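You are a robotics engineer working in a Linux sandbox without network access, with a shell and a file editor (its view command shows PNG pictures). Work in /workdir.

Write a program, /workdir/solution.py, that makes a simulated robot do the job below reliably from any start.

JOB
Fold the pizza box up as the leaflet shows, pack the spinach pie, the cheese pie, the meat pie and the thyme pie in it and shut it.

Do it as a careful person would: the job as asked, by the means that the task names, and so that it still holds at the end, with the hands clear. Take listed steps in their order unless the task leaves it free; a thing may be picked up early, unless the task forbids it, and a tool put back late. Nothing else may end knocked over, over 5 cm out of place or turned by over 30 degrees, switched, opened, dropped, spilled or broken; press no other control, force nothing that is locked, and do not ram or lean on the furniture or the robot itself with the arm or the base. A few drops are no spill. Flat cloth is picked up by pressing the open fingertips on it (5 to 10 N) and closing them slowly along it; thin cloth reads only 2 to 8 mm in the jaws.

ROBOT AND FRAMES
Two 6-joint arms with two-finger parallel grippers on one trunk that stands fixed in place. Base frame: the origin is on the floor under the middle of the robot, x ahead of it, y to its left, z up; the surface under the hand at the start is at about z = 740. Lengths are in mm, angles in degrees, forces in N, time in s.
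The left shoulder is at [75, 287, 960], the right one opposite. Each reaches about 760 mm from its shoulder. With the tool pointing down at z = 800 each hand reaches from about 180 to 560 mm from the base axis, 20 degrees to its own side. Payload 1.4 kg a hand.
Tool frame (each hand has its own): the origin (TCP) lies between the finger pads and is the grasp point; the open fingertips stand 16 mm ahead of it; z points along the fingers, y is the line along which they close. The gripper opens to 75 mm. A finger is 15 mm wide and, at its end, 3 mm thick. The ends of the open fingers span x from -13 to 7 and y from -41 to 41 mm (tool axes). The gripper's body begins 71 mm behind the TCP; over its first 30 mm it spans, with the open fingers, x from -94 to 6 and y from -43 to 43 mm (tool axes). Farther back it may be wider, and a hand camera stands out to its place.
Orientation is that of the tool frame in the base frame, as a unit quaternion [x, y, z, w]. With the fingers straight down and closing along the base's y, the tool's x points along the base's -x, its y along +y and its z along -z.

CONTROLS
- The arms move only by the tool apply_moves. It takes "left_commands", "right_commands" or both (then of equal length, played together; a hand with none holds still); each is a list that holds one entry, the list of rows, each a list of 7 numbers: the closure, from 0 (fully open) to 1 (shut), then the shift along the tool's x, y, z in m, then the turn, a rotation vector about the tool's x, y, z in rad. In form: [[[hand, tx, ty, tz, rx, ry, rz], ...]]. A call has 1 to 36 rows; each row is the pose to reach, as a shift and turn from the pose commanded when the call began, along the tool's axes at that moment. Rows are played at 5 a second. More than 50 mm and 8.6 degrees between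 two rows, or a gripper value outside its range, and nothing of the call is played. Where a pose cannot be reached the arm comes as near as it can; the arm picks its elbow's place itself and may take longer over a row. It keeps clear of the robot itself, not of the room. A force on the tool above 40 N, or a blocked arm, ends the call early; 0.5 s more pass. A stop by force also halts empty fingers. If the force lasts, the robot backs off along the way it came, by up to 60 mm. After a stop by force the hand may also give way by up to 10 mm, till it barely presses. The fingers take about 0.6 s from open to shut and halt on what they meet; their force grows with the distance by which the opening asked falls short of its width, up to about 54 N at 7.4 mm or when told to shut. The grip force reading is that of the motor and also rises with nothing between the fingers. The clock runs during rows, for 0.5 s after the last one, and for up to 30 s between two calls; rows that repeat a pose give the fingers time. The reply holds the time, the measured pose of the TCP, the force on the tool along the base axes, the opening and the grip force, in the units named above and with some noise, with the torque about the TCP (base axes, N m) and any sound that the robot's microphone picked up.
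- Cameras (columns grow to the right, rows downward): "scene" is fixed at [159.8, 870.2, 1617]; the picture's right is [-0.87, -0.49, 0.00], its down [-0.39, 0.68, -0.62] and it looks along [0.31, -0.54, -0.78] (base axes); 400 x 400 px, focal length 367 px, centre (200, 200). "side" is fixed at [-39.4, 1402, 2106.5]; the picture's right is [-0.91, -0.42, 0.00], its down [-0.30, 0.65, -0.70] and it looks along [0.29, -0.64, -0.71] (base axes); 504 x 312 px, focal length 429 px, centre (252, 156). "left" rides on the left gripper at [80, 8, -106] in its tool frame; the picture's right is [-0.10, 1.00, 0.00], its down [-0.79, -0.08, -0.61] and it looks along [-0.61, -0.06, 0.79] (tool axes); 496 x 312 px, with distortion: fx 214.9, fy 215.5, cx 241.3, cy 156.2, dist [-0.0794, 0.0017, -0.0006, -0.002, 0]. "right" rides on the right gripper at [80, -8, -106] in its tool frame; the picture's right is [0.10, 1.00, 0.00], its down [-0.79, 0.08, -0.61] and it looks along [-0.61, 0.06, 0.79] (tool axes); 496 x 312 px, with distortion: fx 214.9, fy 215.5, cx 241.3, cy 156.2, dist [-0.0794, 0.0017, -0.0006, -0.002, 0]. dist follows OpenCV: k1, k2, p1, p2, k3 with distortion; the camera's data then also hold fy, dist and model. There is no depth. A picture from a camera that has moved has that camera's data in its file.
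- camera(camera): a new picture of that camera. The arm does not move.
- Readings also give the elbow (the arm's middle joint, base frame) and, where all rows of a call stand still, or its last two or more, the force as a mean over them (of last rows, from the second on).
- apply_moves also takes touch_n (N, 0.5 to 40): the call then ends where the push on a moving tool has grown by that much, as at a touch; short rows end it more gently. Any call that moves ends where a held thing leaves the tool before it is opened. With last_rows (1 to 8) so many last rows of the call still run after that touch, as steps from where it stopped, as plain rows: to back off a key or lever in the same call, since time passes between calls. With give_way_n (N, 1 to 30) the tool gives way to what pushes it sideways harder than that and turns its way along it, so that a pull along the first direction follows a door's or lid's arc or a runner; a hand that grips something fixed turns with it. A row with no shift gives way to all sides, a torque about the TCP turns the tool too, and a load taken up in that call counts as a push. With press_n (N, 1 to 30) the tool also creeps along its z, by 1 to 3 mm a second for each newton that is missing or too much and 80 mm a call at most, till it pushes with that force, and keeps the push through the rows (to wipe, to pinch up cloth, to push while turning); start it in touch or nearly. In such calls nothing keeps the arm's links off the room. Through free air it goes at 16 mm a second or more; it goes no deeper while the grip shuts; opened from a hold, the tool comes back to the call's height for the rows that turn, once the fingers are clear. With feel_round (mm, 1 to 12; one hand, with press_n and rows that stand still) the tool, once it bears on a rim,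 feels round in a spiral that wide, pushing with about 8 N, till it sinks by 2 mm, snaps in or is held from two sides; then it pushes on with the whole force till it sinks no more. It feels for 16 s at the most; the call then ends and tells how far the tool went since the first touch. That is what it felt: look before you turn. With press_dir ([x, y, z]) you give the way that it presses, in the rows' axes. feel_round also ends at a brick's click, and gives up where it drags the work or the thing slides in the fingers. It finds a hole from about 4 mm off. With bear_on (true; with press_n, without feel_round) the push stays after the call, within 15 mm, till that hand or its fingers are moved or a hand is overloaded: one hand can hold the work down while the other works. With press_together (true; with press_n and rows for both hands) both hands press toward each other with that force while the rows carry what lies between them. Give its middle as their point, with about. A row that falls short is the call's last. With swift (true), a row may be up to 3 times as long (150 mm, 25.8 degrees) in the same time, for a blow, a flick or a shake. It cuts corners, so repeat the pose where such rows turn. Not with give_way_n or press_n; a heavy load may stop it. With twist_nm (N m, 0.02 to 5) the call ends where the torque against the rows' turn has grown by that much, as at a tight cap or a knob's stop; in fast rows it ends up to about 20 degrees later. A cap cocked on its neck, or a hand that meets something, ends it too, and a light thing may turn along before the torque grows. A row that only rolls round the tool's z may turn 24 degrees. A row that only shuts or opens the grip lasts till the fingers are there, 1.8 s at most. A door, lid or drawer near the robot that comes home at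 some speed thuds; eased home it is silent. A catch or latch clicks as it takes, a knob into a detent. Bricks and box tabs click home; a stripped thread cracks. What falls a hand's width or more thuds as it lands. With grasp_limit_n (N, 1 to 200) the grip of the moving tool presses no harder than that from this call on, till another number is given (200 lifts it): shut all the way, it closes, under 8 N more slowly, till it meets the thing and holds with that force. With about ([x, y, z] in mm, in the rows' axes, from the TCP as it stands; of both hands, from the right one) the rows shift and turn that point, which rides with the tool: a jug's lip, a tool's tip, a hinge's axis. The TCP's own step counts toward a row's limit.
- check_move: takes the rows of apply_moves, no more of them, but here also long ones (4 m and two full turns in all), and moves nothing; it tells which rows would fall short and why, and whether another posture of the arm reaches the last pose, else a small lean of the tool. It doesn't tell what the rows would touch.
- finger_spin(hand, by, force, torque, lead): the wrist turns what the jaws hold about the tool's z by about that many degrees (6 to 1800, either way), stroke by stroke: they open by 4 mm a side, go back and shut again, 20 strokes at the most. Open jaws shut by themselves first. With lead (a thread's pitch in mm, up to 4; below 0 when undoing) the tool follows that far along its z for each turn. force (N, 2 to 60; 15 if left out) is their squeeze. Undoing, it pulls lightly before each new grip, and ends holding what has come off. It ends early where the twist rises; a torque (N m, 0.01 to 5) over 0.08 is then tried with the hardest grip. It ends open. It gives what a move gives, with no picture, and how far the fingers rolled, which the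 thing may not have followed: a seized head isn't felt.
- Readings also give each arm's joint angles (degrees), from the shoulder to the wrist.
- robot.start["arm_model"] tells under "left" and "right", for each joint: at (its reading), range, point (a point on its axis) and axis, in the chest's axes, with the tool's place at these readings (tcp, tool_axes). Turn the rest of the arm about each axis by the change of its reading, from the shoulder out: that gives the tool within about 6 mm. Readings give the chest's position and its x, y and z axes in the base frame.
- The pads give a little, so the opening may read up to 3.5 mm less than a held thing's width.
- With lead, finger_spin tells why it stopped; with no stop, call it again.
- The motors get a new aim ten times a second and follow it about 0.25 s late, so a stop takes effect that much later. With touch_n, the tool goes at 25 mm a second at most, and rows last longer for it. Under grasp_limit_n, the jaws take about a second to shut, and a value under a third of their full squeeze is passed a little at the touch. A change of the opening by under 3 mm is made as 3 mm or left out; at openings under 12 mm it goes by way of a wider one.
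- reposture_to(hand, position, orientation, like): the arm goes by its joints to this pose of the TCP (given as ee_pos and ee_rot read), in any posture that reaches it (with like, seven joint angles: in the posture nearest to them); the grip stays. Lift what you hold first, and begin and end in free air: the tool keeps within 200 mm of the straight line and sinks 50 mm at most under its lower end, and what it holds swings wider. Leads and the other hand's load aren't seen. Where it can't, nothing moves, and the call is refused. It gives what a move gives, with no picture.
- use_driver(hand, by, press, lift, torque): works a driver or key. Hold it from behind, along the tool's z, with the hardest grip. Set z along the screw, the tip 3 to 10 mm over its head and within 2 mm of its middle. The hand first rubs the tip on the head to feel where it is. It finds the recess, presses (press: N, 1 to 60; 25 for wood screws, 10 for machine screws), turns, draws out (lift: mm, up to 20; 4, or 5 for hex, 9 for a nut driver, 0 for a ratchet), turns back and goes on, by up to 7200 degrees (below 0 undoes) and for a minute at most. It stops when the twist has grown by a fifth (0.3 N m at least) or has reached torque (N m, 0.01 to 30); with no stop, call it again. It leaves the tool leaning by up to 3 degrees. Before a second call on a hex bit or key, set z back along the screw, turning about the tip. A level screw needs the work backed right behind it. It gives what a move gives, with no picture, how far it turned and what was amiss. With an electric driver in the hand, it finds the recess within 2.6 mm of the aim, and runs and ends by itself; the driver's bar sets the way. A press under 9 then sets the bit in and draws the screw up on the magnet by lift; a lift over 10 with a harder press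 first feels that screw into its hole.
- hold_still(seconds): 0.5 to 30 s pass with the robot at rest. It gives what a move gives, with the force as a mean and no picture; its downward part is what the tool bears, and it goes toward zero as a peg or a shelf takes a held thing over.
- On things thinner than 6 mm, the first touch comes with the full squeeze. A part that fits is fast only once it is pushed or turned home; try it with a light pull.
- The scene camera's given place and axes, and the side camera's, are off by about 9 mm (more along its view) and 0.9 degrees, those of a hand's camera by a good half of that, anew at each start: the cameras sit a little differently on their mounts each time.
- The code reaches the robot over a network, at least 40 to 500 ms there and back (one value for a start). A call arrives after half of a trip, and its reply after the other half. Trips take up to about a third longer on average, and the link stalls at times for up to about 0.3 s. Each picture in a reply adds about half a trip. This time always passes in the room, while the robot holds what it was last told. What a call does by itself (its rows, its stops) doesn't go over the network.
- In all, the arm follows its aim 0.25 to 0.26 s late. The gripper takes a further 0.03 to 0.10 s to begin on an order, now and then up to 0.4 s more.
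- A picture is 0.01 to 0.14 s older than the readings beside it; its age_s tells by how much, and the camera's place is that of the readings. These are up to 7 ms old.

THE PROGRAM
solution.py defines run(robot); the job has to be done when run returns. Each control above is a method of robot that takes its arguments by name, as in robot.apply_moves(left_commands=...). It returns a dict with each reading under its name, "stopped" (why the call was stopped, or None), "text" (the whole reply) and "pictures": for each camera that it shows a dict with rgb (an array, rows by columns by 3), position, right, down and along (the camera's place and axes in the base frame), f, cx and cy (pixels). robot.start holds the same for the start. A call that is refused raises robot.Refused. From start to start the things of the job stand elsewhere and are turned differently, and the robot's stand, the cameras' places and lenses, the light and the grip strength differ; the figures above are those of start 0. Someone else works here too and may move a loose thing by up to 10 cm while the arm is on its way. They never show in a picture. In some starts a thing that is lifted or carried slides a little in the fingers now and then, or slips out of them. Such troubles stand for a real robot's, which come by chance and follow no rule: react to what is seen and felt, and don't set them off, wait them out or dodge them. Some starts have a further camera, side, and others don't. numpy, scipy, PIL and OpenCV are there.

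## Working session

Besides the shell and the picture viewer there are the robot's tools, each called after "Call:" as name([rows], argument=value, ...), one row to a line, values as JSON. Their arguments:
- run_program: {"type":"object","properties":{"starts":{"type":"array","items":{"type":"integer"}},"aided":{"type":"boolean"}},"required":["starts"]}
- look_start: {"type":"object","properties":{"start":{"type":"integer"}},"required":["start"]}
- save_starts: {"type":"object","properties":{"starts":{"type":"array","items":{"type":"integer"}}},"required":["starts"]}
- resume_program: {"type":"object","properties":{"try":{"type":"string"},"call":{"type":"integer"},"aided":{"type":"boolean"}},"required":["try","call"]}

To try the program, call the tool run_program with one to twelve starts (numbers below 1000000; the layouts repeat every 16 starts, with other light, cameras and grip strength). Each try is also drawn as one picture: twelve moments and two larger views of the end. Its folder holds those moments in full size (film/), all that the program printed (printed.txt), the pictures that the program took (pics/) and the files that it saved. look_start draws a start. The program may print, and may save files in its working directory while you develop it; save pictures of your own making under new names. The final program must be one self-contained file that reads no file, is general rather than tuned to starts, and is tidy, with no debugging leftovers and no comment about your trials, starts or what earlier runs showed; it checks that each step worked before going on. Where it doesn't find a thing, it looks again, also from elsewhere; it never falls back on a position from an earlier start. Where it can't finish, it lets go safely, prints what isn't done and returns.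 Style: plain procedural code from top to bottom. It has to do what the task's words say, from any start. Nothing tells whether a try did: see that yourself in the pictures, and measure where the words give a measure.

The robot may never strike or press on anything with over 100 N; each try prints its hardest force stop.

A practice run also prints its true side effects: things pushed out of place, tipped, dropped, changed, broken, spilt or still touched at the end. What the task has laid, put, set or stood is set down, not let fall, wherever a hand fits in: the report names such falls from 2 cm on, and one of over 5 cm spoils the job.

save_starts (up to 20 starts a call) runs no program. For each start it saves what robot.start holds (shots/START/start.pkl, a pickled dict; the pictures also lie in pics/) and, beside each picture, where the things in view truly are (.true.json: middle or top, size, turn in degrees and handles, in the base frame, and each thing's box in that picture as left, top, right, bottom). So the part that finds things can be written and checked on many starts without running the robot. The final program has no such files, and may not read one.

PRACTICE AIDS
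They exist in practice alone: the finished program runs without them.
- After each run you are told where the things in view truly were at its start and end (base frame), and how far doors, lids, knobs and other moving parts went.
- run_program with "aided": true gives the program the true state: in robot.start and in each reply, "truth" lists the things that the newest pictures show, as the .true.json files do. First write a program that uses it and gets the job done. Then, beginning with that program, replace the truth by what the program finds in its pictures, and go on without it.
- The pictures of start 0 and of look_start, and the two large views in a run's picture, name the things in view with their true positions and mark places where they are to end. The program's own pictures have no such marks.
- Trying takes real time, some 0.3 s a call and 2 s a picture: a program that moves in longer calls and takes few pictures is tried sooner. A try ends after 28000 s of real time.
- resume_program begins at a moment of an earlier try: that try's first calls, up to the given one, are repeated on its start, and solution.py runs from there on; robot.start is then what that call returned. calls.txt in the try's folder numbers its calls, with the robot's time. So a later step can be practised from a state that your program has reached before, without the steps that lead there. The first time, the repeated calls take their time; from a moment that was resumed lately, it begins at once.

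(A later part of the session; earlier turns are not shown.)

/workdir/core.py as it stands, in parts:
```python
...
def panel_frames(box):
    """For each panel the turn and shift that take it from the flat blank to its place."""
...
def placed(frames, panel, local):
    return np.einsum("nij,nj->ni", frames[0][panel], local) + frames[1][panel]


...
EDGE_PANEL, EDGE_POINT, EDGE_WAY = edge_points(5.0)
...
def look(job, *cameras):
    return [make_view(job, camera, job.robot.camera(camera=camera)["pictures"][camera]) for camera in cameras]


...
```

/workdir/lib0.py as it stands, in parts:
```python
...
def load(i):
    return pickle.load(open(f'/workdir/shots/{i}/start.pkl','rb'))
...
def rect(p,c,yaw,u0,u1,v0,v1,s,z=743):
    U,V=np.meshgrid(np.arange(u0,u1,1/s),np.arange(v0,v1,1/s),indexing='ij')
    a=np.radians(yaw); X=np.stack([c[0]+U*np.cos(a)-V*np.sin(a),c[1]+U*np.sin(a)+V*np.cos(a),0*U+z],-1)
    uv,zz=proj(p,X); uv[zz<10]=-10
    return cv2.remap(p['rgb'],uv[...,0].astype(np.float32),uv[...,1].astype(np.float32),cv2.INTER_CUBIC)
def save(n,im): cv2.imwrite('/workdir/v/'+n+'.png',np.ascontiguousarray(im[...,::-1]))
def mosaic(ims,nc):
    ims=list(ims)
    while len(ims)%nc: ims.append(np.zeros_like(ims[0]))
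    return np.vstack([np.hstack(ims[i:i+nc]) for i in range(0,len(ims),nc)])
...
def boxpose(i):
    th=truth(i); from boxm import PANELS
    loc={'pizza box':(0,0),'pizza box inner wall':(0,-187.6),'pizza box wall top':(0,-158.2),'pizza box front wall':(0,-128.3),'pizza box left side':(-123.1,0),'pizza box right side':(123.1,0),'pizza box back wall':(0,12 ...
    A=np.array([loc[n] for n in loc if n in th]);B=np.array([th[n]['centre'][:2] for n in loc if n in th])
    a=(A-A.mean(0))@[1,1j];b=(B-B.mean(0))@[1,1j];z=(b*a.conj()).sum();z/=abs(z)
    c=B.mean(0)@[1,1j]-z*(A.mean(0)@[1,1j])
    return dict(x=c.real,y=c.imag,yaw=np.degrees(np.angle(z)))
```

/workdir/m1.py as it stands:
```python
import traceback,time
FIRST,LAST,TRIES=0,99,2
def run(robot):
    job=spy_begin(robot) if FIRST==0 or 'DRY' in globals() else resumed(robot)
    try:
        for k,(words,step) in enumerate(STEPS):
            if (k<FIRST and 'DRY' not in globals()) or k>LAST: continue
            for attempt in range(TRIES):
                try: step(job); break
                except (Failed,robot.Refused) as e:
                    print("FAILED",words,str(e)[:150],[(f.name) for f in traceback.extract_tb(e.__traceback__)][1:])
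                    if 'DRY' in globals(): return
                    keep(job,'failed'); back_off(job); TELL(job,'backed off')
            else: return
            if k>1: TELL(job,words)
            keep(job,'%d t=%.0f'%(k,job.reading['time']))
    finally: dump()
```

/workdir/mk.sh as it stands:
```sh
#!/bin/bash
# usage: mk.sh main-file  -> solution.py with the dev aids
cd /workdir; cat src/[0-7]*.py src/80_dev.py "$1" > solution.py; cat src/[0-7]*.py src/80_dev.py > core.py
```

```bash
cd /workdir && cat src/30_see.py
```

```text
# ---------------------------------------------------------------- seeing
# One estimate with its covariance holds the box, both arms' errors and the fixed cameras' errors.

BOX = slice(0, 17)
PART = {"left": slice(17, 45), "right": slice(45, 73), "scene": slice(73, 79), "side": slice(79, 85)}
FIXED_SPREAD = np.array([8, 8, 8, 0.7, 0.7, 0.7])
PICTURE_SPREAD = np.array([0.6, 0.6, 0.6, 0.15, 0.15, 0.2])
TIP_CORNER = np.array([[6.5, -40.0, 15.0], [6.5, 40.0, 15.0]])


def project(view, points):
    d = (points - view.eye) @ view.R
    x, y = d[..., 0] / np.maximum(d[..., 2], 1), d[..., 1] / np.maximum(d[..., 2], 1)
    k1, k2, p1, p2, k3 = view.dist
    r2 = np.minimum(x * x + y * y, 4)
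    radial = 1 + r2 * (k1 + r2 * (k2 + r2 * k3))
    u = x * radial + 2 * p1 * x * y + p2 * (r2 + 2 * x * x)
    v = y * radial + 2 * p2 * x * y + p1 * (r2 + 2 * y * y)
    return np.stack([u, v], -1) * view.focal + view.centre, d[..., 2]


def sample(image, pixels):
    pixels = pixels.astype(np.float32)
    return cv2.remap(image, pixels[..., 0], pixels[..., 1], cv2.INTER_LINEAR,
                     borderMode=cv2.BORDER_CONSTANT, borderValue=(np.nan,) * 3)


def make_view(job, camera, picture):
    rgb = cv2.GaussianBlur(picture["rgb"].astype(np.float32), (0, 0), 0.6)
    view = SimpleNamespace(
        camera=camera, rgb=rgb, light=rgb.max(2), tan=(rgb[..., 0] - rgb[..., 2]) / (rgb[..., 0] + rgb[..., 2] + 10),
        told_eye=np.array(picture["position"]), dist=picture.get("dist", np.zeros(5)),
        told_R=Rotation.from_matrix(np.array([picture[k] for k in ("right", "down", "along")]).T).as_matrix(),
        focal=np.array([picture["f"], picture.get("fy", picture["f"])]),
        centre=np.array([picture["cx"], picture["cy"]]), q={hand: job.q[hand].copy() for hand in HANDS},
        opening={hand: job.reading[hand + "_opening"] for hand in HANDS})
    aim_view(job, view, job.x)
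    return view


def aim_view(job, view, x, jitter=np.zeros(6)):
    """Sets where the camera truly was, given the estimate x."""
    errors = x[PART[view.camera]]
    if view.camera in HANDS:
        arm, q = job.arm[view.camera], view.q[view.camera]
        told_p, told_R = forward(arm, q)[:2]
        view.tool_p, view.tool_R = true_forward(arm, errors, q)[:2]
        view.eye = view.tool_p + view.tool_R @ ((view.told_eye - told_p) @ told_R + errors[MOUNT][:3])
        view.R = view.tool_R @ from_vector(errors[MOUNT][3:]) @ told_R.T @ view.told_R
    else:
        view.eye, view.R = view.told_eye + errors[:3], from_vector(errors[3:]) @ view.told_R
    view.eye, view.R = view.eye + jitter[:3], from_vector(jitter[3:]) @ view.R


def camera_effects(job, view, x):
    """Shift and turn of the camera for a unit of each number of the estimate."""
    effects = np.zeros((6, len(x)))
    if view.camera in HANDS:
        own = error_effects(job.arm[view.camera], x[PART[view.camera]], view.q[view.camera], view.eye)
        own[:, MOUNT] = np.kron(np.eye(2), view.tool_R)
        effects[:, PART[view.camera]] = own
    else:
        effects[:, PART[view.camera]] = np.eye(6)
    return effects


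def pixel_slopes(view, points, normals):
    """Pixels that each point moves along its normal for a mm along each axis."""
    here = project(view, points)[0]
    return np.stack([((project(view, points + 0.1 * step)[0] - here) * normals).sum(1) * 10 for step in np.eye(3)], 1)


def camera_rows(view, points, slopes):
    return -np.hstack([slopes, np.radians(cross(points - view.eye, slopes))])


def box_rows(frames, panel, points, slopes):
    pivots = placed(frames, np.arange(1, len(NAMES)), np.array([(*PANELS[n][1], 0) for n in NAMES[1:]], float))
    axes = np.einsum("nij,nj->ni", frames[0][1:], np.array([(*PANELS[n][2], 0) for n in NAMES[1:]], float))
    folds = (cross(axes, points[:, None] - pivots) * slopes[:, None]).sum(2) * CARRIES[panel]
    heading = (cross(UP, points - frames[1][0]) * slopes).sum(1)
    return np.c_[slopes[:, :2], np.radians(heading), np.radians(folds)]


def arm_capsules(job, hand, q):
    p, R, points, _ = true_forward(job.arm[hand], job.x[PART[hand]], q)
    tool = np.array([[-44, 0, -200], [-44, 0, -90], [-40, 0, -60], [0, 0, 0], [-20, 0, -100], [85, 0, -105]]) @ R.T + p
    return [(points[0], points[1], 60), (points[1], points[2], 55), (points[2], points[3], 55),
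            (points[3], points[4], 55), (tool[0], tool[1], 50), (tool[2], tool[3], 45), (tool[4], tool[5], 20)]


def behind_arms(job, view, points):
    hidden = np.zeros(len(points), bool)
    rays, far = unit(points - view.eye), np.linalg.norm(points - view.eye, axis=1)
    for hand in HANDS:
        for a, b, radius in arm_capsules(job, hand, view.q[hand])[:3 if hand == view.camera else 7]:
            centres = np.linspace(a, b, 8) - view.eye
            along = np.clip(rays @ centres.T, 0, far[:, None])
            hidden |= ((centres ** 2).sum(1) - 2 * along * (rays @ centres.T) + along ** 2 < radius ** 2).any(1)
    return hidden


def seen_edges(job, view, frames):
    """Points of the box's outline against its background, with their pixels and outward normals."""
    k = EDGE_PANEL
    points = placed(frames, k, EDGE_POINT)
    way = np.einsum("nij,nj->ni", frames[0][k], EDGE_WAY)
    face = frames[0][k][:, :, 2]
    out = unit(cross(points - view.eye, way))
    out *= np.sign((out * cross(way, face)).sum(1))[:, None]
    points = points + HALF_CARD * face * np.sign((out * face).sum(1))[:, None]
    pixels, depth = project(view, points)
    height, width = view.tan.shape
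    ok = (depth > 40) & (pixels > 3).all(1) & (pixels < (width - 4, height - 4)).all(1)
    for gap in (1.0, 6.0):
        ok[ok] = np.isinf(first_card(frames, view.eye, points[ok] + gap * out[ok])[0])
    ok[ok] = ~behind_arms(job, view, points[ok])
    k, points, way, out, pixels = k[ok], points[ok], way[ok], out[ok], pixels[ok]
    normals = unit((project(view, points + way)[0] - pixels)[:, ::-1] * (1, -1))
    normals *= np.sign(((project(view, points + out)[0] - pixels) * normals).sum(1))[:, None]
    return k, points, pixels, normals


def find_edges(view, pixels, normals, reach):
    """How far along each normal the card's colour ends, and whether it is seen to."""
    steps = np.arange(-np.max(reach) - 3, np.max(reach) + 3.01, 0.5)
    line = pixels[:, None] + steps[None, :, None] * normals[:, None]
    tan, light = sample(view.tan, line), sample(view.light, line)
    fall = np.nan_to_num(tan[:, :-12] + tan[:, 2:-10] - tan[:, 12:] - tan[:, 10:-2]) / 2
    fall[~(np.minimum(light[:, :-12], light[:, 12:]) > 65) | (np.abs(steps[6:-6]) > reach[:, None])] = 0
    best, rows = np.argmax(np.minimum(fall, 0.16 + 0.1 * fall) - 0.04 * np.abs(steps[6:-6]) / reach[:, None], 1), np.arange(len(fall))
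    part = tan[rows[:, None], best[:, None] + np.arange(13)]
    share = np.clip((part - part[:, -1:]) / (part[:, :1] - part[:, -1:] + 1e-6), 0, 1)
    shift = steps[best] + (share.sum(1) - 0.5) * 0.5
    return np.nan_to_num(shift), (fall[rows, best] > 0.09) & np.isfinite(shift)


def fit_views(job, views, reaches=(24, 24, 16, 10, 6, 4, 3, 3)):
    """Fits the estimate to the box's edges in these views. Gives it, its covariance and the share of edges met."""
    size, extra = len(job.x), 6 * len(views)
    prior = np.r_[job.x, np.zeros(extra)]
    P = np.diag(np.r_[np.zeros(size), np.tile(PICTURE_SPREAD ** 2, len(views))])
    P[:size, :size] = job.P
    known = np.linalg.inv(P)
    x, fitted = prior.copy(), P
    for reach in reaches:
        frames, blocks = panel_frames(x[BOX]), []
        for i, view in enumerate(views):
            own = slice(size + 6 * i, size + 6 * i + 6)
            aim_view(job, view, x[:size], x[own])
            panel, points, pixels, normals = seen_edges(job, view, frames)
            if not len(panel):
                continue
            slopes = pixel_slopes(view, points, normals)
            J = np.zeros((len(panel), len(x)))
            J[:, own] = camera_rows(view, points, slopes)
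            J[:, :size] = J[:, own] @ camera_effects(job, view, x[:size])
            J[:, BOX] = box_rows(frames, panel, points, slopes)
            window = np.clip(3 * np.sqrt(((J @ P) * J).sum(1)), 3, reach)
            shift, found = find_edges(view, pixels, normals, window)
            noise = np.hypot(0.4, 0.5 * np.linalg.norm(slopes, axis=1))
            lit = sample(view.light, pixels[:, None])[:, 0] > 65
            blocks.append((J, shift, found, np.maximum(noise, window / 6), panel, lit))
        if not blocks:
            return job.x, job.P, np.zeros((len(NAMES), 2))
        J, shift, found, noise, panel, lit = (np.concatenate(part) for part in zip(*blocks))
        step = np.zeros(len(x))
        for _ in range(6):
            weight = found / (noise ** 2 + (shift - J @ step) ** 2 / 2) / 6
            info = known + J.T @ (J * weight[:, None])
            step = np.linalg.solve(info, J.T @ (weight * shift) + known @ (prior - x))
        x, fitted = x + step, np.linalg.inv(info)
    met = found & (np.abs(shift - J @ step) < 2.5 * noise)
    counts = np.c_[np.bincount(panel, met, len(NAMES)), np.bincount(panel, lit | met, len(NAMES))]
    for i, view in enumerate(views):
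        aim_view(job, view, x[:size], x[size + 6 * i:size + 6 * i + 6])
    return x[:size], fitted[:size, :size], counts


def measure(job, rows, misses, noise):
    """Takes linear measurements into the estimate."""
    rows = np.atleast_2d(rows)
    gain = job.P @ rows.T @ np.linalg.inv(rows @ job.P @ rows.T + np.diag(np.ones(len(rows)) * noise ** 2))
    job.x = job.x + gain @ np.atleast_1d(misses)
    job.P = job.P - gain @ rows @ job.P
    job.P = (job.P + job.P.T) / 2


def fingertip_pixels(view):
    """The ends of the two open fingers in a hand's picture, or None where they don't stand out."""
    tips = []
    for left, right in ((140, 215), (265, 345)):
        light = cv2.resize(view.light[95:200, left:right], None, fx=4, fy=4, interpolation=cv2.INTER_LINEAR)
        level, dark = np.percentile(light[:240], 70), np.percentile(light[320:], 25)
        for _ in range(2):
            labels = cv2.connectedComponents((light < min((level + dark) / 2, dark + 60)).astype(np.uint8))[1]
            if not labels[340:].any():
                return None
            finger = labels == np.bincount(labels[340:][labels[340:] > 0]).argmax()
            top = np.nonzero(finger.any(1))[0][0]
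            if not 16 <= top < 300 or not 12 < finger[top + 6].sum() < 32 or not 40 < finger[top + 60].sum() < 100:
                return None
            column = np.nonzero(finger[top + 6])[0].mean()
            level = np.median(light[top - 16:top - 8, max(int(column) - 12, 0):int(column) + 12])
        tips.append(((column + 0.5) / 4 - 0.5 + left, top / 4 - 0.5 + 95))
    return np.array(tips) if 100 < tips[1][0] - tips[0][0] < 142 else None


def learn_mount(job, view):
    """Learns from the fingertips in its picture how a hand's camera sits on the hand."""
    tips = fingertip_pixels(view) if view.opening[view.camera] > 74 else None
    if tips is None:
        return False
    aim_view(job, view, job.x)
    points = np.repeat(TIP_CORNER @ view.tool_R.T + view.tool_p, 2, 0)
    normals = np.tile(np.eye(2), (2, 1))
    rows = np.zeros((4, len(job.x)))
    rows[:, PART[view.camera]][:, MOUNT] = \
        camera_rows(view, points, pixel_slopes(view, points, normals)) @ np.kron(np.eye(2), view.tool_R)
    measure(job, rows, (tips - project(view, points[::2])[0]).ravel(), 0.6)
    return True


def loosen(job, index, spread, value=None):
    """Lets a number of the box's state be less sure, or sets it anew."""
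    if value is not None:
        job.x[index] = value
        job.P[index, :] = job.P[:, index] = 0
    job.P[index, index] += spread ** 2


def behind_fingers(view, pixels):
    """Which pixels of a hand's picture show that hand."""
    mask = np.zeros(view.light.shape, np.uint8)
    if view.camera in HANDS:
        for side in (-1, 1):
            corners = np.array([(x, side * (view.opening[view.camera] / 2 + out), z) for z, xs, outs in
                                ((19, (-5, 9), (-3, 7)), (-60, (-78, 9), (-4, 30))) for x in xs for out in outs])
            outline = project(view, corners @ view.tool_R.T + view.tool_p)[0]
            cv2.fillConvexPoly(mask, cv2.convexHull(outline.astype(np.int32)), 1)
        mask[235:] = 1
    return ~(sample(mask.astype(np.float32), pixels) < 0.5)


def from_above(job, view, low, high, cell, height):
    """A view laid flat on a level plane, its colours given as shares of the table's."""
    grid = np.stack(np.meshgrid(*(np.arange(a, b, cell) for a, b in zip(low, high)), indexing="ij"), -1)
    points = np.concatenate([grid, np.full((*grid.shape[:2], 1), TABLE + height)], -1)
    pixels, depth = project(view, points)
    hidden = behind_fingers(view, pixels) | behind_arms(job, view, points.reshape(-1, 3)).reshape(depth.shape)
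    bright = view.light > 0.6 * np.percentile(view.light, 97)
    white = np.median(view.rgb[bright & (view.tan <= np.percentile(view.tan[bright], 30))], 0)
    rgb = np.nan_to_num(sample(view.rgb, pixels)) / white
    return SimpleNamespace(grid=grid, cell=cell, known=(depth > 50) & ~hidden, rgb=rgb, light=rgb.max(2),
                           warmth=np.log((rgb[..., 0] + 0.05) / (rgb[..., 2] + 0.05)))


def drawn(outlines, cell, radius):
    """A square stencil with these outlines filled."""
    shape = np.zeros((2 * int(radius / cell) + 1,) * 2, np.uint8)
    for outline in outlines:
        corners = (outline / cell + len(shape) // 2)[:, ::-1]
        cv2.fillPoly(shape, [np.round(corners * 16).astype(np.int32)], 1, shift=4)
    return shape.astype(np.float32)


def mean_under(values, stencil):
    return cv2.filter2D(values.astype(np.float32), -1, stencil / stencil.sum(), borderType=cv2.BORDER_CONSTANT)


def disc(radius):
    return cv2.getStructuringElement(cv2.MORPH_ELLIPSE, (2 * int(radius) + 1,) * 2)


def standing_out(values, shape, inward, outward):
    """How much higher (1 at most) values of -1 to 1 are so many cells inside a shape's edge than outside it."""
    inside, outside = shape - cv2.erode(shape, disc(inward)), cv2.dilate(shape, disc(outward)) - shape
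    return (mean_under(values, inside) - mean_under(values, outside)) / 2


def best_match(plan, headings, score_at):
    """The x, y and heading with the highest score, and that score."""
    best = (np.zeros(3), -1.0)
    for heading in headings:
        score = score_at(turn(UP, heading)[:2, :2].T)
        at = np.unravel_index(score.argmax(), score.shape)
        if score[at] > best[1]:
            best = (np.r_[plan.grid[at], heading], float(score[at]))
    return best


def find_box(job, view):
    """The box's likeliest x, y and heading in a view, folded as it is, and how well it fits there (1 at best)."""
    plan = from_above(job, view, (-100, -600), (1000, 1100), 5.0, 0)
    card = np.where(plan.known & (plan.light > 0.3), np.clip((plan.warmth - 0.24) / 0.1, -1, 1), 0)
    frames = panel_frames(np.r_[0, 0, 0, job.x[3:17]])
    corners = [outline @ R[:, :2].T + t - TABLE * UP for R, t, outline in zip(*frames, OUTLINES)]
    slant = (job.x[:2] - view.eye[:2]) / (view.eye[2] - TABLE)

    def score_at(R):
        shape = drawn([part[:, :2] @ R + part[:, 2:] * slant for part in corners], plan.cell, 450)
        return standing_out(card, shape, 12, 6)

    return best_match(plan, job.x[2] + np.arange(-60, 61, 2.0), score_at)


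# ---------------------------------------------------------------- the tray and the pies

def rounded(corners, radius):
    ring = radius * np.array([(np.cos(a), np.sin(a)) for a in np.radians(np.arange(0, 360, 15))])
    return cv2.convexHull((np.array(corners)[:, None] + ring).reshape(-1, 2).astype(np.float32))[:, 0]


def oblong(x, y):
    return [(x, y), (-x, y), (-x, -y), (x, -y)]


TRAY = rounded(oblong(75, 85), 10)
TRAY_FLOOR, PIE_HEIGHT = 4.0, 18.0
TRIANGLE = np.array([turn(UP, a)[:2, :2] @ (35, y) for a in (0, 120, 240) for y in (-6, 6)])
# Each pie: its outline, the turn after which that repeats, its size at foot and top, the colour of its middle.
PIES = {
    "spinach": (TRIANGLE, 120, (1.0, 0.72), (0.77, 0.58, 0.3)),
    "cheese": (rounded([(0, 0)], 26), 0, (0.88, 0.98), (0.88, 0.78, 0.56)),
    "meat": (rounded(oblong(15, 15), 11), 90, (0.92, 0.98), (0.45, 0.26, 0.17)),
    "thyme": (rounded([(0, 0)], 26), 0, (0.88, 0.98), (0.32, 0.3, 0.18)),
}


def find_tray(job, view, near, reach):
    """The dark tray's likeliest x, y and heading near a point, and how well it fits there (1 at best)."""
    plan = from_above(job, view, near - reach - 150, near + reach + 150, max(2.0, reach / 100), 9)
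    dark = plan.known * np.clip((0.42 - plan.light) / 0.15, -1, 1) * (plan.rgb[..., 0] - plan.rgb[..., 2] < 0.1)

    def score_at(R):
        return standing_out(dark, drawn([TRAY @ R], plan.cell, 160), 12 / plan.cell, 12 / plan.cell)

    place, _ = best_match(plan, np.arange(0, 180, 6.0), score_at)
    return best_match(plan, place[2] + np.arange(-5, 5.1, 1.0), score_at)


def find_pie(job, view, name, near, reach, floor):
    """A pie's likeliest x, y and heading near a point, and how well its shape and filling fit there (1 at best)."""
    outline, period, (foot, top), colour = PIES[name]
    for cell, span in ((2.0, reach), (1.0, 9)):
        plan = from_above(job, view, near - span - 80, near + span + 80, cell, floor)
        warmth = cv2.blur(np.where(plan.known, plan.warmth, 0).astype(np.float32), (3, 3))
        crust = np.minimum((cv2.morphologyEx(warmth, cv2.MORPH_TOPHAT, disc(40 / cell)) - 0.16) / 0.1,
                           (plan.rgb[..., 0] - plan.rgb[..., 2] - 0.09) / 0.05)
        crust = np.clip(crust, -1, 1) * plan.known
        nearer = PIE_HEIGHT / (view.eye[2] - TABLE - floor - PIE_HEIGHT)
        lean = (near - view.eye[:2]) * nearer
        tint = np.stack([mean_under(plan.rgb[..., k], drawn([rounded([lean], 11)], cell, 80)) for k in range(3)], -1)
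        unlike = np.log((tint + 0.05) / np.add(colour, 0.05))
        unlike = np.linalg.norm(unlike - 0.65 * unlike.mean(2, keepdims=True), axis=2)
        unlike = cv2.erode(np.maximum(3 * (unlike - 0.12), 0), disc(3 / cell))
        unlike += 9 * (np.abs(plan.grid - near).max(2) > span)

        def score_at(R):
            hull = rounded(np.vstack([foot * outline @ R, top * (1 + nearer) * outline @ R + lean]), 0)
            return standing_out(crust, drawn([hull], cell, 80), 8 / cell, 8 / cell) - unlike

        place, score = best_match(plan, np.arange(0, period + 1, 4 * cell), score_at)
        if score < 0:
            break
        near = place[:2]
    return place, score
```

```bash
cd /workdir && cat lib0.py && cat t_p4.py | head -40 && cp -r src bak/src_ctx7
```

```text
import numpy as np, pickle, json, glob
from scipy.spatial.transform import Rotation as Rot
def load(i):
    return pickle.load(open(f'/workdir/shots/{i}/start.pkl','rb'))
def truth(i):
    th={}
    for f in glob.glob(f'/workdir/shots/{i}/pics/*.true.json'):
        for t in json.load(open(f))['things']: th[t['name']]=t
    return th
def ray(p,u,v):
    return p['along']+p['right']*(u-p['cx'])/p['f']+p['down']*(v-p['cy'])/p['f']
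def hit(p,u,v,z):
    d=ray(p,u,v); return p['position']+d*(z-p['position'][2])/d[2]
import cv2
def proj(p,X):
    X=np.asarray(X,float); d=X-p['position']; z=d@p['along']; x=d@p['right']/z; y=d@p['down']/z
    if 'dist' in p:
        k1,k2,p1,p2,k3=p['dist']; r2=np.minimum(x*x+y*y,4); f=1+k1*r2+k2*r2*r2+k3*r2**3
        x,y=x*f+2*p1*x*y+p2*(r2+2*x*x), y*f+p1*(r2+2*y*y)+2*p2*x*y
    return np.stack([p['cx']+p['f']*x,p['cy']+p.get('fy',p['f'])*y],-1),z
def rect(p,c,yaw,u0,u1,v0,v1,s,z=743):
    U,V=np.meshgrid(np.arange(u0,u1,1/s),np.arange(v0,v1,1/s),indexing='ij')
    a=np.radians(yaw); X=np.stack([c[0]+U*np.cos(a)-V*np.sin(a),c[1]+U*np.sin(a)+V*np.cos(a),0*U+z],-1)
    uv,zz=proj(p,X); uv[zz<10]=-10
    return cv2.remap(p['rgb'],uv[...,0].astype(np.float32),uv[...,1].astype(np.float32),cv2.INTER_CUBIC)
def save(n,im): cv2.imwrite('/workdir/v/'+n+'.png',np.ascontiguousarray(im[...,::-1]))
def mosaic(ims,nc):
    ims=list(ims)
    while len(ims)%nc: ims.append(np.zeros_like(ims[0]))
    return np.vstack([np.hstack(ims[i:i+nc]) for i in range(0,len(ims),nc)])
def log(run): return pickle.load(open(glob.glob(f'/workdir/runs/{run:03d}_*/log.pkl')[0],'rb'))
def logs(run,start): return pickle.load(open(f'/workdir/runs/{run:03d}_start{start}/log.pkl','rb'))
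def boxpose(i):
    th=truth(i); from boxm import PANELS
    loc={'pizza box':(0,0),'pizza box inner wall':(0,-187.6),'pizza box wall top':(0,-158.2),'pizza box front wall':(0,-128.3),'pizza box left side':(-123.1,0),'pizza box right side':(123.1,0),'pizza box back wall':(0,128.1),'pizza box left front ear':(-123,-127.6),'pizza box right front ear':(123,-127.6),'pizza box left back ear':(-123,127.5),'pizza box right back ear':(123,127.5)}
    A=np.array([loc[n] for n in loc if n in th]);B=np.array([th[n]['centre'][:2] for n in loc if n in th])
    a=(A-A.mean(0))@[1,1j];b=(B-B.mean(0))@[1,1j];z=(b*a.conj()).sum();z/=abs(z)
    c=B.mean(0)@[1,1j]-z*(A.mean(0)@[1,1j])
    return dict(x=c.real,y=c.imag,yaw=np.degrees(np.angle(z)))
from core import *
import lib0,sys
class Rb: pass
def views(run,st,cam='right'):
    r=Rb(); r.start=lib0.load(st%16); job=begin(r)
    for L in lib0.logs(run,st):
        if L['cam']==cam:
            note(job,L['read']); job.x=L['x']; job.P=L['P'].astype(float); yield job,L,make_view(job,cam,L['pic'])
if __name__=='__main__':
    ims=[]
    for st in(3,6,8):
        V=[(L['n'],L['pic']['rgb']) for job,L,v in views(50,st)]
        print([n for n,_ in V])
        ims+=[V[k][1] for k in(8 if st==3 else 7,10 if st==3 else 9,11 if st==3 else 10,12 if st==3 else 11,17 if st==3 else 16,18 if st==3 else 17)]
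    lib0.save('pies3',lib0.mosaic([cv2.resize(i,None,fx=0.75,fy=0.75,interpolation=cv2.INTER_AREA) for i in ims],3))
```

```bash
cd /workdir && cat > t_edge.py <<'E'
from core import *
import lib0
ims=[]
for st in range(16):
    s=lib0.load(st); b=lib0.boxpose(st)
    p=s['pictures']['scene']
    im=lib0.rect(p,(0,0),0,100,800,-500,760,0.3,740).copy()
    pts=placed(panel_frames(np.r_[b['x'],b['y'],b['yaw'],np.zeros(14)]),EDGE_PANEL,EDGE_POINT)
    print(st,round(b['x']),round(b['yaw']),'minx',round(pts[:,0].min()),'x0-minx',round(b['x']-pts[:,0].min()))
    r=int((b['x']-130-100)*0.3); im[r,::3]=(255,0,0)
    r=int((b['x']-180-100)*0.3); im[max(r,0),::3]=(0,0,255)
    cv2.putText(im,str(st),(5,200),0,0.6,(255,0,0),2)
    ims.append(im)
lib0.save('edge',lib0.mosaic(ims,4))
E
./mk.sh m1.py; python3 t_edge.py
```

```text
0 440 1 minx 289 x0-minx 151
1 502 18 minx 272 x0-minx 230
2 499 15 minx 284 x0-minx 215
3 456 -1 minx 305 x0-minx 151
4 386 20 minx 147 x0-minx 239
5 290 6 minx 124 x0-minx 167
6 338 17 minx 115 x0-minx 224
7 378 -20 minx 193 x0-minx 185
8 335 23 minx 85 x0-minx 250
9 359 1 minx 208 x0-minx 151
10 417 7 minx 243 x0-minx 173
11 491 3 minx 336 x0-minx 156
12 424 8 minx 245 x0-minx 179
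13 506 3 minx 350 x0-minx 156
14 477 11 minx 285 x0-minx 192
15 445 9 minx 260 x0-minx 185
```

View /workdir/v/edge.png

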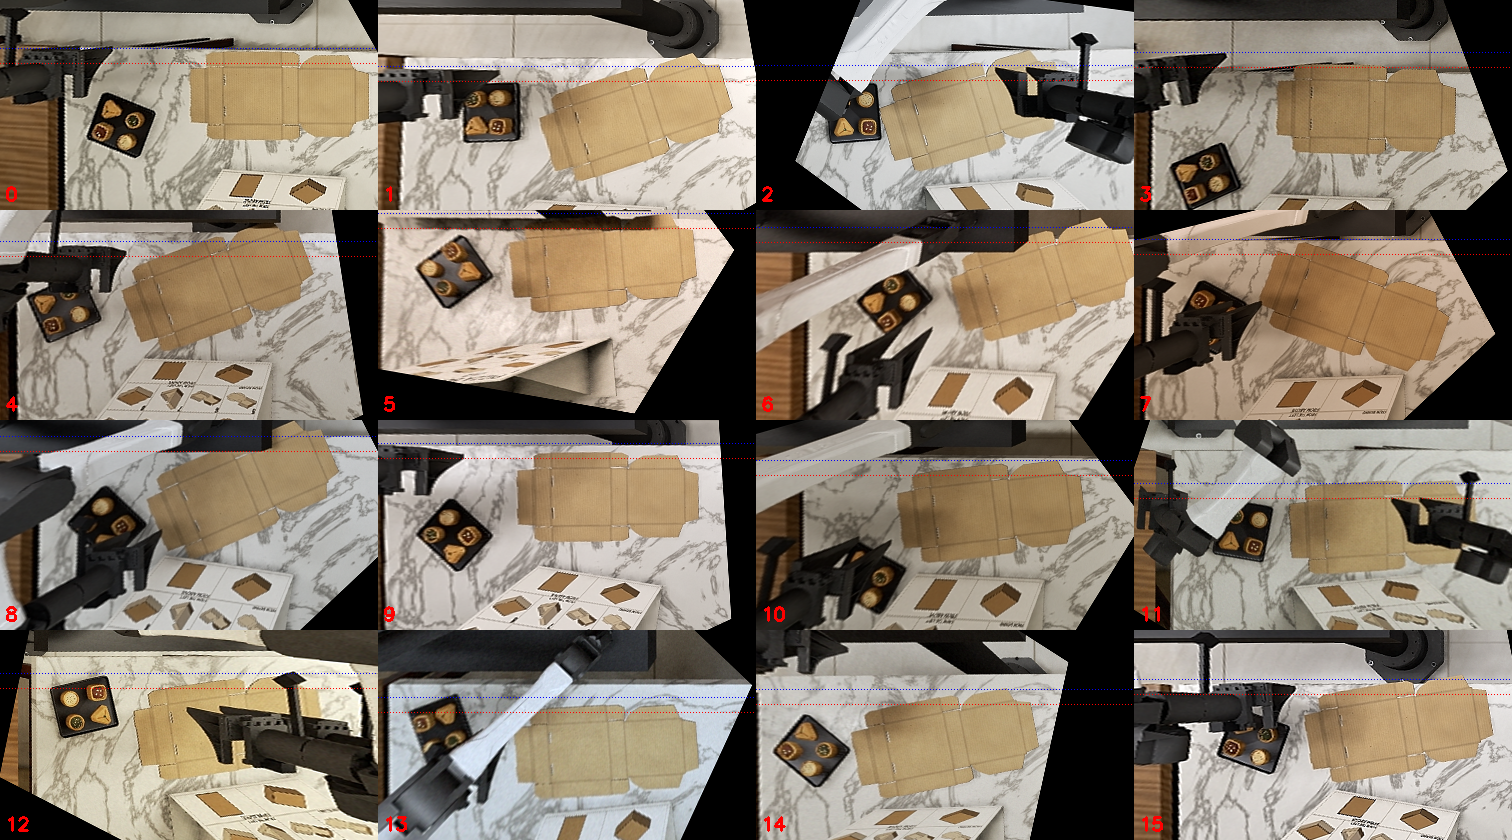

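```bash
cd /workdir && export OMP_NUM_THREADS=1 && python3 dry.py 5 -vv -w 2>&1 | cut -c1-260 | tail -32; python3 dry.py 10 -vv -w 2>&1 | cut -c1-220 | tail -18
```

```text
   (30, -1, 62) ['j2:38 el137 c0:45', 'j2:29 el146 c0:30', 'unreachable 258 q [ 10.  94.   9.  87.  74. -82.]']
   (-60, 1, 62) ['unreachable 23 q [ 25.   3. 137.  38.  90. 117.]']
   (-60, -1, 62) ['j3:47 el123 c0:56', 'j2:45 el130 c0:43', 'unreachable 182 q [ 20.  94.  16.  87.  65. -77.]']
   (60, 1, 62) ['j5:25 el145 c0:42', 'j2:20 el155 c0:22', 'unreachable 116 q [-7. 78. 57. 87. 89. 91.]']
   (60, -1, 62) ['j2:35 el140 c0:42', 'j2:26 el149 c0:26', 'unreachable 159 q [  6.  82.  44.  87.  78. -84.]']
   (-84, 1, 62) ['unreachable 39 q [ 30.   6. 134.  38.  90. 117.]']
   (-84, -1, 62) ['j3:46 el118 c0:59', 'j2:50 el125 c0:46', 'unreachable 182 q [ 23.  98.   9.  87.  62. -75.]']
 no style at [386. 230.   8.]
   (0, 1, 48) ['j5:9 el143 c0:49', 'j5:8 el153 c0:30', 'j3:1 el81 c5:38']
   (0, -1, 48) ['j2:42 el133 c0:49', 'j2:34 el141 c0:34', 'unreachable 23 q [ 15.  65.  71.  87.  73. -75.]']
   (-30, 1, 48) ['j5:1 el140 c0:53', 'unreachable 4 q [ 20.  14. 150.  13.  91. 117.]']
   (-30, -1, 48) ['j2:47 el128 c0:52', 'j2:39 el136 c0:39', 'unreachable 36 q [ 18.  68.  65.  87.  70. -72.]']
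   (30, 1, 48) ['j5:17 el145 c0:45', 'j5:16 el155 c0:26', 'j3:1 el83 c5:38']
   (30, -1, 48) ['j2:38 el137 c0:45', 'j2:29 el146 c0:30', 'unreachable 13 q [ 11.  63.  75.  87.  76. -78.]']
   (-60, 1, 48) ['unreachable 23 q [ 25.   3. 137.  38.  90. 117.]']
   (-60, -1, 48) ['j3:47 el123 c0:56', 'j2:45 el130 c0:43', 'unreachable 55 q [ 22.  71.  57.  87.  67. -70.]']
   (60, 1, 48) ['j5:25 el145 c0:42', 'j2:20 el155 c0:22', 'j3:2 el84 c5:38']
   (60, -1, 48) ['j2:35 el140 c0:42', 'j2:26 el149 c0:26', 'unreachable 6 q [  7.  62.  79.  87.  79. -80.]']
   (-84, 1, 48) ['unreachable 39 q [ 30.   6. 134.  38.  90. 117.]']
   (-84, -1, 48) ['j3:46 el118 c0:59', 'j2:50 el125 c0:46', 'unreachable 78 q [ 25.  75.  48.  87.  66. -68.]']
   raise the side walls [386. 230.   8.] fs=87 ns=87
near back ear (-1, 15) 2.5 
far back ear (1, 0) 2.5 
far front ear (1, 15) 2.5 
 no style at [386. 230.   8.]
   (1, 0) ['unreachable 62 q [ 36.  15. 119.  44.  90. 117.]']
   (-1, 0) ['j2:53 el122 c9:-5', 'j2:48 el127 c9:-2', 'j2:47 el128 c9:-4', 'j2:49 el126 c9:31', 'j5:19 el123 c5:45']
   (1, 15) ['unreachable 113 q [ 36.  15. 120.  43.  90. 117.]']
   (-1, 15) ['j2:52 el123 c9:1', 'j2:48 el127 c9:-7', 'j2:47 el128 c9:-4', 'j2:49 el126 c9:31', 'j5:19 el123 c5:45']
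   (1, 28) ['unreachable 157 q [ 35.  14. 121.  43.  90. 117.]']
   (-1, 28) ['j2:52 el123 c9:4', 'j2:47 el128 c9:-1', 'j2:47 el128 c9:-4', 'j2:49 el126 c9:31', 'j5:19 el123 c5:45']
FAILED fold the ears in the near front ear is out of reach ['fold_ears', 'fold_ear']
10 FAILED make room the tray's rim is out of reach ['make_room', 'clear_tray', 'slide_tray']
tray [ 628.  -112.   151.1] end -410 goal [ 588.  -172.   151.1]
 no style at [416.6 197.8   7. ]
   (90, 1, 0) ['unreachable 68 q [  15.   59.   48.   71.   90. -117.]']
   (90, -1, 0) ['unreachable 36 q [ 8. 83.  3. 87. 90. 37.]']
   (270, 1, 0) ['unreachable 165 q [21. 85.  3. 87. 90. 49.]']
   (270, -1, 0) ['unreachable 115 q [  27.   84.    3.   87.   90. -117.]']
   (0, 1, 0) ['unreachable 48 q [ 27.  83.   3.  87.  90. -34.]']
   (0, -1, 0) ['unreachable 84 q [ 21.  63.  41.  74.  90. 117.]']
   (180, 1, 0) ['unreachable 116 q [ 10.  82.   7.  87.  90. 117.]']
   (180, -1, 0) ['unreachable 156 q [ 16.  85.   3.  87.  90. -44.]']
   (90, 1, 12) ['unreachable 59 q [  18.   49.   69.   51.   99. -117.]']
   (90, -1, 12) ['unreachable 61 q [ 6. 84.  3. 87. 83. 35.]']
   (270, 1, 12) ['unreachable 176 q [18. 86.  3. 87. 82. 46.]']
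   (270, -1, 12) ['unreachable 94 q [  30.   85.    3.   83.  100. -117.]']
FAILED make room the tray's rim is out of reach ['make_room', 'clear_tray', 'slide_tray']
```

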